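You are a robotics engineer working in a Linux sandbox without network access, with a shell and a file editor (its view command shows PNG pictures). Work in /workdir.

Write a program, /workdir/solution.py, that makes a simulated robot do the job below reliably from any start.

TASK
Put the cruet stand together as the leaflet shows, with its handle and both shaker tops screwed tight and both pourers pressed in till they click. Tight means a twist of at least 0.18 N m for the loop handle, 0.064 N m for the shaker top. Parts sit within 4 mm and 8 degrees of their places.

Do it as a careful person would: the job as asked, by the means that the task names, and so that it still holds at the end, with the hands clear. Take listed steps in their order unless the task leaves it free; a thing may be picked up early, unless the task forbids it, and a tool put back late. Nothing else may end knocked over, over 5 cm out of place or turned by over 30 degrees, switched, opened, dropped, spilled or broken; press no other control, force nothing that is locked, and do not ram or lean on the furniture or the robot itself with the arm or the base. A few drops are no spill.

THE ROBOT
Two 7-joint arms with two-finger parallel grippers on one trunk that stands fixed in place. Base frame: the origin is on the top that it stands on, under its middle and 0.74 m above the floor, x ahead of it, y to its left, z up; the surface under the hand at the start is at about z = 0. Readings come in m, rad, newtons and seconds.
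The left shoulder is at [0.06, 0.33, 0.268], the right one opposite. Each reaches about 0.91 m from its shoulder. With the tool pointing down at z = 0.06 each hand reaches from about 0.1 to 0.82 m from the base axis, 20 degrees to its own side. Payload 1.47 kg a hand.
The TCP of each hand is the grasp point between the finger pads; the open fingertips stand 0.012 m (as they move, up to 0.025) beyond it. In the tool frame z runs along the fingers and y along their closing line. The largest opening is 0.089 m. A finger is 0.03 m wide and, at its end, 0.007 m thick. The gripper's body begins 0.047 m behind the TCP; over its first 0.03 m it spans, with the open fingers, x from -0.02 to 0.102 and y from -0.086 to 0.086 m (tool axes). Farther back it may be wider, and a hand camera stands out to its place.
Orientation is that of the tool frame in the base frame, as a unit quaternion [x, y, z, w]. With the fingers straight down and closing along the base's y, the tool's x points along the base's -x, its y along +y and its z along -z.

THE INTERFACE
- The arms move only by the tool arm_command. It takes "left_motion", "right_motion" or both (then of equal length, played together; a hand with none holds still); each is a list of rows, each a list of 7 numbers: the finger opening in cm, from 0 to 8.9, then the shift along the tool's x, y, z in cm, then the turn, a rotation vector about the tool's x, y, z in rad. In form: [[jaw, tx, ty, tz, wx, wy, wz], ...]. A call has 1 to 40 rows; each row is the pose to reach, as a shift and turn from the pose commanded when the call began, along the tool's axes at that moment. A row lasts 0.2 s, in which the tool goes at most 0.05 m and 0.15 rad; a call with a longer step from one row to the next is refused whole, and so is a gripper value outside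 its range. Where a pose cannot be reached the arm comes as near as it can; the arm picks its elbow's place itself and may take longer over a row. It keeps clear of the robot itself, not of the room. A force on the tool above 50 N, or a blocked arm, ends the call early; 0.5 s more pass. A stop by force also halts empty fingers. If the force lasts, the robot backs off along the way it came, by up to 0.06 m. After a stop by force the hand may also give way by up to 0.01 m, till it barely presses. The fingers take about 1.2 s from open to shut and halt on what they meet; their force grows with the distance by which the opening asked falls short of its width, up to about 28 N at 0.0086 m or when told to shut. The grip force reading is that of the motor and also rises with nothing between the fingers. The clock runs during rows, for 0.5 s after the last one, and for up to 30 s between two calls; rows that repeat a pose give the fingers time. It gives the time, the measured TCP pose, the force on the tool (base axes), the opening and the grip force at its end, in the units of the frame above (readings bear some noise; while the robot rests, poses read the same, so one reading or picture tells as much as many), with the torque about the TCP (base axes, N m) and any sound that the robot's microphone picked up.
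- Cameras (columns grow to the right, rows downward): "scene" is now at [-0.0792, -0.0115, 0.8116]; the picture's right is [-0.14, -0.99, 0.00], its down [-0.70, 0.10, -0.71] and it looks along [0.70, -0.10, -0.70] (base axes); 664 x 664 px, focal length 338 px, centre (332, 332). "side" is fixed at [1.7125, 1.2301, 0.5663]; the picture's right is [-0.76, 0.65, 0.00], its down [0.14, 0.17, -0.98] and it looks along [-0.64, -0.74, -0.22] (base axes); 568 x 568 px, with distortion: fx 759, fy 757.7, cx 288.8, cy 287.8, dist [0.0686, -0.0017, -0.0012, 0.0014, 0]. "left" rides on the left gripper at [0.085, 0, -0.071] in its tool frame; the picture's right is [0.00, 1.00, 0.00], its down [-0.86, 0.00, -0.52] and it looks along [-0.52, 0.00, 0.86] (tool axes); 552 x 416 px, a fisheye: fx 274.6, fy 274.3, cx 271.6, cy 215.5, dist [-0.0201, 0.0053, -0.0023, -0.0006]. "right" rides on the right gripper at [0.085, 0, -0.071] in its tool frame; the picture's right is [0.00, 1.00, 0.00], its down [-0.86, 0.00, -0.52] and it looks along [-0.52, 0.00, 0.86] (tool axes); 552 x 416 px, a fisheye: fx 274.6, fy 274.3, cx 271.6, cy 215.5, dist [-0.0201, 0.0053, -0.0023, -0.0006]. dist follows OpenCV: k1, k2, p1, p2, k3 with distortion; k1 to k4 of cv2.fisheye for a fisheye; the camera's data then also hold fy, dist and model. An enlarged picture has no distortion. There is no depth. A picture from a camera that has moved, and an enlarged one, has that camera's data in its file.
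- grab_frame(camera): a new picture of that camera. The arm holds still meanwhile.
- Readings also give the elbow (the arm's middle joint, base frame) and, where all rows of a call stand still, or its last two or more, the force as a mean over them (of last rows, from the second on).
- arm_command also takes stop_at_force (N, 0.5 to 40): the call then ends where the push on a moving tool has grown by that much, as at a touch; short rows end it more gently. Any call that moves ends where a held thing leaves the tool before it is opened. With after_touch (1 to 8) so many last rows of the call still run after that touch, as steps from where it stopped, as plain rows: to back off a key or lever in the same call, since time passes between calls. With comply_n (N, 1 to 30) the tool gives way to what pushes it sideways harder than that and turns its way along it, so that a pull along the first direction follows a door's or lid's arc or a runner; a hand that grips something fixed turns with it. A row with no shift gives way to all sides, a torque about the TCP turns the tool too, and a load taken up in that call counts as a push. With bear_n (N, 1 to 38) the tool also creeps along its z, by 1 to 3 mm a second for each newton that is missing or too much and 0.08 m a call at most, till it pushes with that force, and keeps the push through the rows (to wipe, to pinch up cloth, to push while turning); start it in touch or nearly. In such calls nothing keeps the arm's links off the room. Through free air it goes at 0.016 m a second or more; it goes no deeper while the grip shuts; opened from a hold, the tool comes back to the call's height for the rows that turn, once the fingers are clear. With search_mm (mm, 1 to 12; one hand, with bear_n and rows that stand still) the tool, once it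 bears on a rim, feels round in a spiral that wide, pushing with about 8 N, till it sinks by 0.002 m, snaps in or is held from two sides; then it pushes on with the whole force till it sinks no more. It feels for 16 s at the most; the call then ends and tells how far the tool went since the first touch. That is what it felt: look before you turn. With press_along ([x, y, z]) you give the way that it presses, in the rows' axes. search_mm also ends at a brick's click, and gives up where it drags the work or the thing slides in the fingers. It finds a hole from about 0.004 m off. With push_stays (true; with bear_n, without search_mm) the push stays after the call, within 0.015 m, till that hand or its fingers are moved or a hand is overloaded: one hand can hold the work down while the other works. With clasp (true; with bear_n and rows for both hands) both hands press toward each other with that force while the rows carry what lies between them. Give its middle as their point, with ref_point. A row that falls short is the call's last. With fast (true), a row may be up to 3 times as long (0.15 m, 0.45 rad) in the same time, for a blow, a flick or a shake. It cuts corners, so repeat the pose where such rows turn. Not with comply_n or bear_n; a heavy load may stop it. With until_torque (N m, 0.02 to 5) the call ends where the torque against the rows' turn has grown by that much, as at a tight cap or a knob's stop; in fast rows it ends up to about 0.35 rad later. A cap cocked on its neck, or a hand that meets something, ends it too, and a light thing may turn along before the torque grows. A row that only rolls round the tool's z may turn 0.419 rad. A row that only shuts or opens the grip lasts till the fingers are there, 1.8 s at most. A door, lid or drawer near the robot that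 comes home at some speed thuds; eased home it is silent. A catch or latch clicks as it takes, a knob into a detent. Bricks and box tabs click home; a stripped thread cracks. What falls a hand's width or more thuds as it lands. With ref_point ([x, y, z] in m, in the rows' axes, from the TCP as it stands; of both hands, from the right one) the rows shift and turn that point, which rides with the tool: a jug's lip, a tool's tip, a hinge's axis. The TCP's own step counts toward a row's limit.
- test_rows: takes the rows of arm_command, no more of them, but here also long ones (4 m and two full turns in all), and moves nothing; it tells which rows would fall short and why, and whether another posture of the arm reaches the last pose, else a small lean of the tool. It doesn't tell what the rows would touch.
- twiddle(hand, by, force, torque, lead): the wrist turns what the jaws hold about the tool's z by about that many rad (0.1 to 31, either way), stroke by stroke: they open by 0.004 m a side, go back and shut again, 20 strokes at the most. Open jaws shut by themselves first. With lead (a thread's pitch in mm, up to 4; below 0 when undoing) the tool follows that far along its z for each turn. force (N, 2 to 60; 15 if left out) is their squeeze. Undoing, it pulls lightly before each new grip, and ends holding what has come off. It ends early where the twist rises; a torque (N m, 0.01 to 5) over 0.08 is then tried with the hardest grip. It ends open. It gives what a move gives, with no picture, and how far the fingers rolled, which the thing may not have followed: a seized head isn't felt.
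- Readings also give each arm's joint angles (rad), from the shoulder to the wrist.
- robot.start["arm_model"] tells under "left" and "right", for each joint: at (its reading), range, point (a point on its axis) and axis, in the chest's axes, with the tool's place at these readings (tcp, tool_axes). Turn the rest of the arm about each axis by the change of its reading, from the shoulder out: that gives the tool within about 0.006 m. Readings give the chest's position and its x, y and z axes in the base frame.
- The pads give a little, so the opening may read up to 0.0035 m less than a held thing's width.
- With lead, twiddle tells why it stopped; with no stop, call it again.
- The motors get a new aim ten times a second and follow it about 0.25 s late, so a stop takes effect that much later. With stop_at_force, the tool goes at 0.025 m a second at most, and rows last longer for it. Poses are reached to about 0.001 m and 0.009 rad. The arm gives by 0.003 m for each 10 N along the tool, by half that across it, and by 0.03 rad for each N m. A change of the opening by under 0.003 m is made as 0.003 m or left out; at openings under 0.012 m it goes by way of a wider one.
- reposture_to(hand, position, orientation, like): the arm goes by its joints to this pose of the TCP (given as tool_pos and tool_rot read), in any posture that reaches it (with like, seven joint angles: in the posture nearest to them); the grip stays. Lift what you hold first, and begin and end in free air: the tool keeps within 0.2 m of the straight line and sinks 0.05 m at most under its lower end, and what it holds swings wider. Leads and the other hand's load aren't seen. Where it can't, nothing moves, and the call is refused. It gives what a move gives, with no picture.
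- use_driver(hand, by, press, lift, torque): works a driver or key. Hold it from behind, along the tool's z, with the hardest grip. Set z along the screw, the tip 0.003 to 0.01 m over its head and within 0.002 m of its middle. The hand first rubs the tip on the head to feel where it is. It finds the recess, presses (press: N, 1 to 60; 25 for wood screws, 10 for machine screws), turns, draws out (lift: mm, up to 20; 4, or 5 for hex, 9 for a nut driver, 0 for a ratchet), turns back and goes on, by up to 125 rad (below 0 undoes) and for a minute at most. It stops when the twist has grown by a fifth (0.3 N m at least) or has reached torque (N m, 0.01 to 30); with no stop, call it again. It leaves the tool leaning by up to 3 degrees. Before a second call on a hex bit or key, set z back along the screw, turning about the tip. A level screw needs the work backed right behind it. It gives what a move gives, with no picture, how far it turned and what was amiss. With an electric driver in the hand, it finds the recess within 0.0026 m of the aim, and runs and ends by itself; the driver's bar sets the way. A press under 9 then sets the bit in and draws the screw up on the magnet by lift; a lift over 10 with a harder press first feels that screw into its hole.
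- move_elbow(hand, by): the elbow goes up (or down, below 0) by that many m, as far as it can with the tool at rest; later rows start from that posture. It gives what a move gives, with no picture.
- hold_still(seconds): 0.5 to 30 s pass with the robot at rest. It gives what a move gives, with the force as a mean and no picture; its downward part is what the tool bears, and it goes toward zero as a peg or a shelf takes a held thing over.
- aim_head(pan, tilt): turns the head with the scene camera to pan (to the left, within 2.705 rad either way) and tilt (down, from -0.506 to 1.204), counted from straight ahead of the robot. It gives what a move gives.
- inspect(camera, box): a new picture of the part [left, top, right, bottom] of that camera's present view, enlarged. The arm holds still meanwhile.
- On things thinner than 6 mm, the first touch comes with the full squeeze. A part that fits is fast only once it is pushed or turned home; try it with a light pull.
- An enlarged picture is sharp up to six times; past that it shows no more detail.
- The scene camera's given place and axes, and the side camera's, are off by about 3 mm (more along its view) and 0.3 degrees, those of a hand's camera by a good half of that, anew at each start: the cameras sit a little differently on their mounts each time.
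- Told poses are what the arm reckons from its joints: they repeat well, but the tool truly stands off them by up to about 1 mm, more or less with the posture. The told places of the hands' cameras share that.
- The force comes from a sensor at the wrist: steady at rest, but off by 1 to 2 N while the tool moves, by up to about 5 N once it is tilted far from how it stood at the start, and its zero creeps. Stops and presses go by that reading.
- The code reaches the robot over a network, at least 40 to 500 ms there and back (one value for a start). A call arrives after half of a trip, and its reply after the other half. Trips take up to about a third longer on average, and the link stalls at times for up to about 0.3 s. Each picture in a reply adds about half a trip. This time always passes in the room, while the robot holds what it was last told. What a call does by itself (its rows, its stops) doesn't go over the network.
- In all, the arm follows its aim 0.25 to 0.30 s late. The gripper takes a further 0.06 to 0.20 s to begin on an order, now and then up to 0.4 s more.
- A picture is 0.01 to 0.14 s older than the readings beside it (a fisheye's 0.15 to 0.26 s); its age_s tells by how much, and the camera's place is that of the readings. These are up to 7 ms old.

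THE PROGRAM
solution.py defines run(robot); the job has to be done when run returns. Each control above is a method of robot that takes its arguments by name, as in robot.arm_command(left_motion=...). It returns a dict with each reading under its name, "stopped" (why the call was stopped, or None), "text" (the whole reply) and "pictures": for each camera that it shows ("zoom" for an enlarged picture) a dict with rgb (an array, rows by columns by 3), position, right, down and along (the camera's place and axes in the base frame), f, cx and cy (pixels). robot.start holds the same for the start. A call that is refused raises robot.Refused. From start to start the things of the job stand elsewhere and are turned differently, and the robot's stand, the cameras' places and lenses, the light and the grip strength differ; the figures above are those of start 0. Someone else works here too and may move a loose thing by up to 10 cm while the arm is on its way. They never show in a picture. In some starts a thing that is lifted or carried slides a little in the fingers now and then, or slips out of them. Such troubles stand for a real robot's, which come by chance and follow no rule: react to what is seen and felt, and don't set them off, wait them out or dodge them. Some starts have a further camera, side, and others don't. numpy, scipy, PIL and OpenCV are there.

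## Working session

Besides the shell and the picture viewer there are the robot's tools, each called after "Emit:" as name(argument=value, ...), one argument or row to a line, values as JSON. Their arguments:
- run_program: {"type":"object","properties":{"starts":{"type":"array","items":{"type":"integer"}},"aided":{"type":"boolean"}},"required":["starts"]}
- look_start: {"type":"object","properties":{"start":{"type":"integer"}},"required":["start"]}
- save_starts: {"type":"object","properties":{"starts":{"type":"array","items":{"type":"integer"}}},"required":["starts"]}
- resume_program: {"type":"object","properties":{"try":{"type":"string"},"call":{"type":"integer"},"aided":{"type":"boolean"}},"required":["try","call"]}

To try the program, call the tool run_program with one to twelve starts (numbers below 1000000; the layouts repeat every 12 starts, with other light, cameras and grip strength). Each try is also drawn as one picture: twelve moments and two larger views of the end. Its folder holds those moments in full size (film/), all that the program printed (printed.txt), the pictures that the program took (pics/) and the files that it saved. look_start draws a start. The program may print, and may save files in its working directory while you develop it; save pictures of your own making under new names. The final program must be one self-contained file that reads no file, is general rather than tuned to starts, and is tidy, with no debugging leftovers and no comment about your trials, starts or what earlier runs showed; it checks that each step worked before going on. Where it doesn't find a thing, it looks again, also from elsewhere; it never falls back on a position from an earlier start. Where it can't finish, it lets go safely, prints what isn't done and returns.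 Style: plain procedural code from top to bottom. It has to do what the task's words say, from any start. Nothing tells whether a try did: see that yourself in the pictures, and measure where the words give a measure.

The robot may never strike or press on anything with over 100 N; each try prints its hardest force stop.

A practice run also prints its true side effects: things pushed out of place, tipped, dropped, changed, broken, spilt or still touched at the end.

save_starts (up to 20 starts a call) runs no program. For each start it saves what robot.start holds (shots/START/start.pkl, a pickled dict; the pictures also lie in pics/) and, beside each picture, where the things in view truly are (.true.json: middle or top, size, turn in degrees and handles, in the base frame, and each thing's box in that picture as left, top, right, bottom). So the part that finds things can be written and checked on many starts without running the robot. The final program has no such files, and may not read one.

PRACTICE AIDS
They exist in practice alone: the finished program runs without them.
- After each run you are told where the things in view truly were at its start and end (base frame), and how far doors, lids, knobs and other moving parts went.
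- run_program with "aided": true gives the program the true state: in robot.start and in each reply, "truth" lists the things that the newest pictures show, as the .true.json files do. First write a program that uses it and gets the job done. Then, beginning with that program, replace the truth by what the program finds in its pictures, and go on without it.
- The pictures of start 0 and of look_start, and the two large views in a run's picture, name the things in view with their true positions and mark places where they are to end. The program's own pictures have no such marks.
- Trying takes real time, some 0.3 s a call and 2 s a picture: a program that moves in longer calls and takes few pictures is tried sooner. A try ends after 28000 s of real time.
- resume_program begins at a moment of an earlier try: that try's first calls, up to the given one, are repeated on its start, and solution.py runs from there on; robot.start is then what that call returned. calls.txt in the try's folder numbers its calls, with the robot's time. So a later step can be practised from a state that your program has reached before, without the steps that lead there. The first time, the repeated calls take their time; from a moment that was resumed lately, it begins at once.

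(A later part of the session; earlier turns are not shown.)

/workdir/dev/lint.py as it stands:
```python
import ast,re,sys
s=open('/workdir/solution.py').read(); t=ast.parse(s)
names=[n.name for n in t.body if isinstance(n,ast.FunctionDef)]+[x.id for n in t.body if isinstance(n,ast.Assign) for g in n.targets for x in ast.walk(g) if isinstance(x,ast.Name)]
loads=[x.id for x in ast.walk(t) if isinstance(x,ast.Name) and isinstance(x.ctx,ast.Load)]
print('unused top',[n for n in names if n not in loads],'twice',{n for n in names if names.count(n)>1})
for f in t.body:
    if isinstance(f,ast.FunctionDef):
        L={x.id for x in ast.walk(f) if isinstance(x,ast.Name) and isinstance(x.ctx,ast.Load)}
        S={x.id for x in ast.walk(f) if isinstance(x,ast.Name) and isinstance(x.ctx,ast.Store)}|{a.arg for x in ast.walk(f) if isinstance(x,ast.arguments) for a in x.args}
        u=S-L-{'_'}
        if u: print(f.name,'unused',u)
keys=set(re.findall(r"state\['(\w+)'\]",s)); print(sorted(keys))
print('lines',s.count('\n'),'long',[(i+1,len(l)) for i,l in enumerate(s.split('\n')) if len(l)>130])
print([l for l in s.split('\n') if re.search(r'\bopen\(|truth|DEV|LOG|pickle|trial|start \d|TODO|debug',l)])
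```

Emit:
run_program(
  starts=[192,193,194,195,196,197],
)

```text
start 192: the program ran to its end; ended at 1208 s after 693 calls; force stops 0; side effects: none; picture: runs/081_start192/film.png
truly, at the start (base frame, m): cruet stand dish middle [0.567, -0.191, 0.044], turned -154.0 degrees; ring carrier middle [0.497, -0.463, 0.038], turned 78.0 degrees; oil cruet middle [0.66, -0.443, 0.059], turned 78.0 degrees; vinegar cruet middle [0.447, 0.105, 0.059], turned 90.0 degrees; salt shaker middle [0.547, 0.105, 0.035], turned 90.0 degrees; pepper shaker middle [0.642, -0.521, 0.035], turned 78.0 degrees; toothpick holder middle [0.637, 0.1, 0.038], turned 90.0 degrees; loop handle middle [0.568, -0.581, 0.052], turned 78.0 degrees; pourer middle [0.484, 0.172, 0.016], turned -130.0 degrees; pourer middle [0.447, 0.282, 0.016], turned -134.0 degrees; shaker top middle [0.542, 0.334, 0.009], turned -163.0 degrees; shaker top middle [0.647, 0.332, 0.009], turned 12.0 degrees; cruet leaflet middle [0.222, -0.08, 0.133], turned 88.0 degrees; right cruet tray middle [0.547, 0.175, 0.008], turned 90.0 degrees; red staff t-shirt middle [0.513, 0.487, 0.044], its own corners (two of the hem, then the upper outer ends) [[0.521, 0.392, 0.005], [0.494, 0.497, 0.002], [0.642, 0.406, 0.012], [0.453, 0.417, 0.001]], the middle of its top edge [0.545, 0.597, 0.005], 12% lying open
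truly, at the end (base frame, m): cruet stand dish middle [0.498, -0.103, 0.044], turned -111.0 degrees; ring carrier middle [0.491, -0.1, 0.04], turned -112.0 degrees; oil cruet middle [0.541, -0.081, 0.061], turned 118.0 degrees; vinegar cruet middle [0.513, -0.148, 0.061], turned 70.0 degrees; salt shaker middle [0.492, -0.051, 0.037], turned 117.0 degrees; pepper shaker middle [0.455, -0.138, 0.037], turned -20.0 degrees; toothpick holder middle [0.452, -0.085, 0.04], turned -171.0 degrees; loop handle middle [0.498, -0.103, 0.122], turned -108.0 degrees; pourer middle [0.513, -0.148, 0.131], turned -111.0 degrees; pourer middle [0.541, -0.081, 0.131], turned 35.0 degrees; shaker top middle [0.455, -0.138, 0.065], turned 61.0 degrees; shaker top middle [0.492, -0.051, 0.065], turned 140.0 degrees; red staff t-shirt middle [0.513, 0.487, 0.044], its own corners (two of the hem, then the upper outer ends) [[0.521, 0.392, 0.005], [0.494, 0.497, 0.002], [0.642, 0.406, 0.012], [0.453, 0.417, 0.001]], the middle of its top edge [0.545, 0.597, 0.005], 12% lying open; left cruet tray middle [0.546, -0.494, 0.01], turned 78.0 degrees
Mishap: the carrier is not where it should be.
The cruet stand is together.

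start 193: the program ran to its end; ended at 1365 s after 647 calls; force stops 0; side effects: none; picture: runs/081_start193/film.png
truly, at the start (base frame, m): cruet stand dish middle [0.516, 0.138, 0.044], turned 177.0 degrees; ring carrier middle [0.425, -0.17, 0.038], turned 99.0 degrees; oil cruet middle [0.569, -0.092, 0.059], turned 99.0 degrees; vinegar cruet middle [0.411, 0.349, 0.059], turned 90.0 degrees; salt shaker middle [0.511, 0.349, 0.035], turned 90.0 degrees; pepper shaker middle [0.581, -0.171, 0.035], turned 99.0 degrees; toothpick holder middle [0.601, 0.344, 0.038], turned 90.0 degrees; loop handle middle [0.533, -0.254, 0.052], turned 99.0 degrees; pourer middle [0.417, 0.42, 0.016], turned 71.0 degrees; pourer middle [0.605, 0.579, 0.012], turned 175.0 degrees; shaker top middle [0.495, 0.446, 0.013], turned 137.0 degrees; shaker top middle [0.565, 0.394, 0.013], turned 75.0 degrees; right cruet tray middle [0.511, 0.419, 0.008], turned 90.0 degrees; red staff t-shirt middle [0.462, 0.737, 0.044], its own corners (two of the hem, then the upper outer ends) [[0.471, 0.643, 0.005], [0.443, 0.747, 0.002], [0.592, 0.656, 0.012], [0.403, 0.667, 0.001]], the middle of its top edge [0.495, 0.848, 0.005], 12% lying open; cruet leaflet middle [0.169, 0.005, 0.133], turned 89.0 degrees; left cruet tray middle [0.482, -0.181, 0.01], turned 99.0 degrees
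truly, at the end (base frame, m): cruet stand dish middle [0.502, 0.099, 0.044], turned 128.0 degrees; ring carrier middle [0.509, 0.104, 0.04], turned 129.0 degrees; oil cruet middle [0.503, 0.051, 0.061], turned 139.0 degrees; vinegar cruet middle [0.457, 0.106, 0.061], turned 90.0 degrees; salt shaker middle [0.551, 0.078, 0.037], turned -41.0 degrees; pepper shaker middle [0.494, 0.15, 0.037], turned 165.0 degrees; toothpick holder middle [0.541, 0.13, 0.04], turned 169.0 degrees; loop handle middle [0.502, 0.099, 0.122], turned -47.0 degrees; pourer middle [0.503, 0.051, 0.131], turned -91.0 degrees; pourer middle [0.457, 0.106, 0.131], turned -155.0 degrees; shaker top middle [0.551, 0.078, 0.065], turned 136.0 degrees; shaker top middle [0.494, 0.15, 0.065], turned -147.0 degrees; right cruet tray middle [0.511, 0.419, 0.008], turned 90.0 degrees; red staff t-shirt middle [0.462, 0.737, 0.044], its own corners (two of the hem, then the upper outer ends) [[0.471, 0.643, 0.005], [0.443, 0.747, 0.002], [0.592, 0.656, 0.012], [0.403, 0.667, 0.001]], the middle of its top edge [0.495, 0.848, 0.005], 12% lying open; left cruet tray middle [0.482, -0.181, 0.01], turned 99.0 degrees
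Mishap: the vinegar is not where it should be.
The cruet stand is together.

start 194: the program ran to its end; ended at 1176 s after 678 calls; force stops 0; side effects: none; picture: runs/081_start194/film.png
truly, at the start (base frame, m): cruet stand dish middle [0.638, -0.125, 0.044], turned -172.0 degrees; ring carrier middle [0.467, -0.446, 0.038], turned 86.0 degrees; oil cruet middle [0.624, -0.401, 0.059], turned 86.0 degrees; vinegar cruet middle [0.447, 0.105, 0.059], turned 90.0 degrees; salt shaker middle [0.547, 0.105, 0.035], turned 90.0 degrees; pepper shaker middle [0.619, -0.481, 0.035], turned 86.0 degrees; toothpick holder middle [0.637, 0.1, 0.038], turned 90.0 degrees; loop handle middle [0.554, -0.552, 0.052], turned 86.0 degrees; pourer middle [0.597, 0.222, 0.016], turned -60.0 degrees; pourer middle [0.594, 0.294, 0.017], turned -76.0 degrees; shaker top middle [0.491, 0.182, 0.013], turned -74.0 degrees; shaker top middle [0.505, 0.341, 0.009], turned 60.0 degrees; cruet leaflet middle [0.223, -0.061, 0.133], turned 90.0 degrees; right cruet tray middle [0.547, 0.175, 0.008], turned 90.0 degrees; red staff t-shirt middle [0.512, 0.487, 0.044], its own corners (two of the hem, then the upper outer ends) [[0.521, 0.393, 0.005], [0.493, 0.497, 0.002], [0.642, 0.406, 0.012], [0.453, 0.417, 0.001]], the middle of its top edge [0.545, 0.598, 0.005], 12% lying open
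truly, at the end (base frame, m): cruet stand dish middle [0.5, -0.103, 0.044], turned -131.0 degrees; ring carrier middle [0.494, -0.098, 0.04], turned -131.0 degrees; oil cruet middle [0.547, -0.097, 0.061], turned 105.0 degrees; vinegar cruet middle [0.5, -0.15, 0.061], turned 50.0 degrees; salt shaker middle [0.512, -0.049, 0.037], turned 150.0 degrees; pepper shaker middle [0.448, -0.121, 0.037], turned -68.0 degrees; toothpick holder middle [0.462, -0.07, 0.04], turned 179.0 degrees; loop handle middle [0.5, -0.103, 0.122], turned -127.0 degrees; pourer middle [0.547, -0.097, 0.131], turned 61.0 degrees; pourer middle [0.5, -0.15, 0.131], turned -108.0 degrees; shaker top middle [0.512, -0.049, 0.065], turned -112.0 degrees; shaker top middle [0.448, -0.121, 0.065], turned -74.0 degrees; red staff t-shirt middle [0.512, 0.487, 0.044], its own corners (two of the hem, then the upper outer ends) [[0.521, 0.393, 0.005], [0.493, 0.497, 0.002], [0.642, 0.406, 0.012], [0.453, 0.417, 0.001]], the middle of its top edge [0.545, 0.598, 0.005], 12% lying open; left cruet tray middle [0.519, -0.469, 0.01], turned 86.0 degrees
Mishap: the dish is not where it should be.
The cruet stand is together.

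start 195: the program ran to its end; ended at 1064 s after 600 calls; force stops 0; side effects: none; picture: runs/081_start195/film.png
truly, at the start (base frame, m): cruet stand dish middle [0.522, -0.132, 0.044], turned 4.0 degrees; ring carrier middle [0.448, -0.5, 0.038], turned 91.0 degrees; oil cruet middle [0.601, -0.443, 0.059], turned 91.0 degrees; vinegar cruet middle [0.447, 0.105, 0.059], turned 90.0 degrees; salt shaker middle [0.547, 0.105, 0.035], turned 90.0 degrees; pepper shaker middle [0.602, -0.523, 0.035], turned 91.0 degrees; toothpick holder middle [0.637, 0.1, 0.038], turned 90.0 degrees; loop handle middle [0.543, -0.599, 0.052], turned 91.0 degrees; pourer middle [0.543, 0.19, 0.016], turned -87.0 degrees; pourer middle [0.451, 0.175, 0.016], turned 150.0 degrees; shaker top middle [0.599, 0.204, 0.013], turned -80.0 degrees; shaker top middle [0.484, 0.338, 0.009], turned -84.0 degrees; cruet leaflet middle [0.227, -0.126, 0.133], turned 88.0 degrees; right cruet tray middle [0.547, 0.175, 0.008], turned 90.0 degrees
truly, at the end (base frame, m): cruet stand dish middle [0.504, -0.102, 0.044], turned 48.0 degrees; ring carrier middle [0.499, -0.096, 0.04], turned -132.0 degrees; oil cruet middle [0.552, -0.095, 0.061], turned 109.0 degrees; vinegar cruet middle [0.504, -0.148, 0.061], turned 49.0 degrees; salt shaker middle [0.518, -0.05, 0.037], turned 88.0 degrees; pepper shaker middle [0.454, -0.12, 0.037], turned 49.0 degrees; toothpick holder middle [0.467, -0.068, 0.04], turned 178.0 degrees; loop handle middle [0.504, -0.102, 0.122], turned -128.0 degrees; pourer middle [0.552, -0.095, 0.131], turned 63.0 degrees; pourer middle [0.504, -0.148, 0.131], turned -128.0 degrees; shaker top middle [0.454, -0.12, 0.065], turned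 -42.0 degrees; shaker top middle [0.518, -0.05, 0.065], turned 14.0 degrees; red staff t-shirt middle [0.513, 0.487, 0.044], its own corners (two of the hem, then the upper outer ends) [[0.521, 0.392, 0.005], [0.494, 0.497, 0.002], [0.642, 0.406, 0.012], [0.453, 0.417, 0.001]], the middle of its top edge [0.545, 0.597, 0.005], 12% lying open; left cruet tray middle [0.502, -0.519, 0.01], turned 91.0 degrees
The cruet stand is together.

start 196: the program ran to its end; ended at 1189 s after 628 calls; force stops 0; side effects: none; picture: runs/081_start196/film.png
truly, at the start (base frame, m): cruet stand dish middle [0.627, -0.084, 0.044], turned -78.0 degrees; ring carrier middle [0.467, -0.416, 0.038], turned 93.0 degrees; oil cruet middle [0.619, -0.353, 0.059], turned 93.0 degrees; vinegar cruet middle [0.447, 0.105, 0.059], turned 90.0 degrees; salt shaker middle [0.547, 0.105, 0.035], turned 90.0 degrees; pepper shaker middle [0.623, -0.433, 0.035], turned 93.0 degrees; toothpick holder middle [0.637, 0.1, 0.038], turned 90.0 degrees; loop handle middle [0.566, -0.511, 0.052], turned 93.0 degrees; pourer middle [0.485, 0.283, 0.016], turned -39.0 degrees; pourer middle [0.657, 0.176, 0.016], turned 58.0 degrees; shaker top middle [0.591, 0.345, 0.009], turned -152.0 degrees; shaker top middle [0.556, 0.157, 0.013], turned -49.0 degrees; cruet leaflet middle [0.219, -0.264, 0.133], turned 91.0 degrees; right cruet tray middle [0.547, 0.175, 0.008], turned 90.0 degrees; left cruet tray middle [0.523, -0.433, 0.01], turned 93.0 degrees; red staff t-shirt middle [0.512, 0.487, 0.044], its own corners (two of the hem, then the upper outer ends) [[0.521, 0.393, 0.005], [0.493, 0.497, 0.002], [0.642, 0.406, 0.012], [0.453, 0.417, 0.001]], the middle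 of its top edge [0.545, 0.598, 0.005], 12% lying open
truly, at the end (base frame, m): cruet stand dish middle [0.5, -0.1, 0.044], turned -42.0 degrees; ring carrier middle [0.493, -0.095, 0.04], turned -132.0 degrees; oil cruet middle [0.546, -0.094, 0.061], turned 102.0 degrees; vinegar cruet middle [0.498, -0.148, 0.061], turned 49.0 degrees; salt shaker middle [0.511, -0.049, 0.037], turned 58.0 degrees; pepper shaker middle [0.448, -0.119, 0.037], turned -45.0 degrees; toothpick holder middle [0.461, -0.066, 0.04], turned -61.0 degrees; loop handle middle [0.5, -0.1, 0.122], turned -128.0 degrees; pourer middle [0.498, -0.148, 0.131], turned -108.0 degrees; pourer middle [0.546, -0.094, 0.131], turned 40.0 degrees; shaker top middle [0.511, -0.049, 0.065], turned -74.0 degrees; shaker top middle [0.448, -0.119, 0.065], turned -25.0 degrees; red staff t-shirt middle [0.512, 0.487, 0.044], its own corners (two of the hem, then the upper outer ends) [[0.521, 0.393, 0.005], [0.493, 0.497, 0.002], [0.642, 0.406, 0.012], [0.453, 0.417, 0.001]], the middle of its top edge [0.545, 0.598, 0.005], 12% lying open; left cruet tray middle [0.523, -0.433, 0.01], turned 93.0 degrees; cruet leaflet middle [0.219, -0.264, 0.133], turned 91.0 degrees
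The cruet stand is together.

start 197: the program ran to its end; ended at 1664 s after 766 calls; force stops 0; side effects: none; picture: runs/081_start197/film.png
truly, at the start (base frame, m): cruet stand dish middle [0.586, -0.139, 0.044], turned 12.0 degrees; ring carrier middle [0.47, -0.462, 0.038], turned 98.0 degrees; oil cruet middle [0.616, -0.387, 0.059], turned 98.0 degrees; vinegar cruet middle [0.468, 0.095, 0.059], turned 96.0 degrees; salt shaker middle [0.567, 0.106, 0.035], turned 96.0 degrees; pepper shaker middle [0.627, -0.466, 0.035], turned 98.0 degrees; toothpick holder middle [0.657, 0.111, 0.038], turned 96.0 degrees; loop handle middle [0.577, -0.548, 0.052], turned 98.0 degrees; pourer middle [0.673, 0.288, 0.016], turned -13.0 degrees; pourer middle [0.584, 0.257, 0.016], turned -43.0 degrees; shaker top middle [0.468, 0.194, 0.013], turned 83.0 degrees; shaker top middle [0.56, 0.185, 0.013], turned 75.0 degrees; cruet leaflet middle [0.223, -0.038, 0.133], turned 86.0 degrees; right cruet tray middle [0.56, 0.176, 0.008], turned 96.0 degrees
truly, at the end (base frame, m): cruet stand dish middle [0.504, -0.116, 0.044], turned 47.0 degrees; ring carrier middle [0.499, -0.11, 0.04], turned -133.0 degrees; oil cruet middle [0.551, -0.111, 0.061], turned 119.0 degrees; vinegar cruet middle [0.503, -0.163, 0.061], turned 56.0 degrees; salt shaker middle [0.518, -0.064, 0.037], turned 38.0 degrees; pepper shaker middle [0.452, -0.133, 0.037], turned 20.0 degrees; toothpick holder middle [0.468, -0.081, 0.04], turned -56.0 degrees; loop handle middle [0.504, -0.116, 0.122], turned -130.0 degrees; pourer middle [0.551, -0.111, 0.131], turned 59.0 degrees; pourer middle [0.503, -0.163, 0.131], turned -108.0 degrees; shaker top middle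 [0.518, -0.064, 0.065], turned -32.0 degrees; shaker top middle [0.452, -0.133, 0.065], turned 130.0 degrees; red staff t-shirt middle [0.513, 0.487, 0.044], its own corners (two of the hem, then the upper outer ends) [[0.521, 0.392, 0.005], [0.494, 0.497, 0.002], [0.642, 0.406, 0.012], [0.453, 0.417, 0.001]], the middle of its top edge [0.545, 0.597, 0.005], 12% lying open; left cruet tray middle [0.527, -0.474, 0.01], turned 98.0 degrees
Mishap: the salt is not where it should be.
The cruet stand is together.
```

```bash
cd /workdir; cmp solution.py dev/sol_080.py && cmp solution.py runs/081_start197/solution.py && echo "same as the version tried"; python3 dev/lint.py | tail -2; grep -nE "open\(|truth|pickle|LOG\(|imwrite|np\.load" solution.py; grep -n "print(" solution.py; for d in runs/080_start* runs/081_start*; do echo "$d: $(tr '\n' '|' < $d/printed.txt)"; done
```

```text
same as the version tried
lines 1656 long []
[]
1641:            print(f'Mishap: {mishap}.')
1655:            print(f'Mishap: {mishap}.')
1656:    print(f'Not done: {"; ".join(step[0] for step in left)}.' if left else 'The cruet stand is together.')
runs/080_start182: The cruet stand is together.|
runs/080_start187: Mishap: the dish is not where it should be.|Mishap: the oil has slipped out of the fingers.|Mishap: the pourer 1 has slipped out of the fingers.|The cruet stand is together.|
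runs/080_start188: Mishap: the pepper has slipped out of the fingers.|The cruet stand is together.|
runs/080_start189: Mishap: the oil has slipped out of the fingers.|The cruet stand is together.|
runs/080_start190: The cruet stand is together.|
runs/080_start191: The cruet stand is together.|
runs/081_start192: Mishap: the carrier is not where it should be.|The cruet stand is together.|
runs/081_start193: Mishap: the vinegar is not where it should be.|The cruet stand is together.|
runs/081_start194: Mishap: the dish is not where it should be.|The cruet stand is together.|
runs/081_start195: The cruet stand is together.|
runs/081_start196: The cruet stand is together.|
runs/081_start197: Mishap: the salt is not where it should be.|The cruet stand is together.|
```

View /workdir/runs/081_start197/film.png

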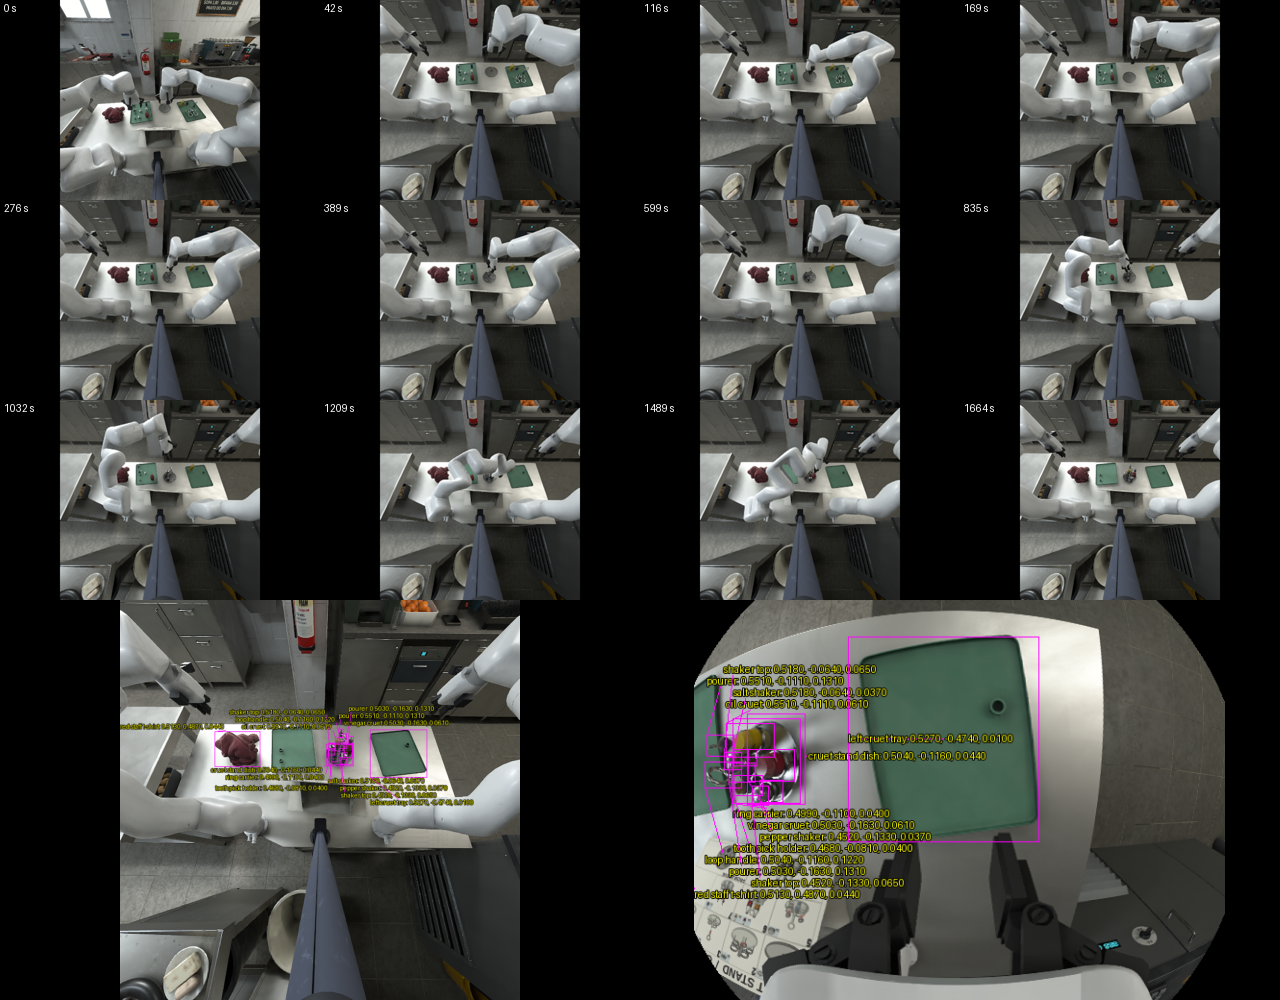

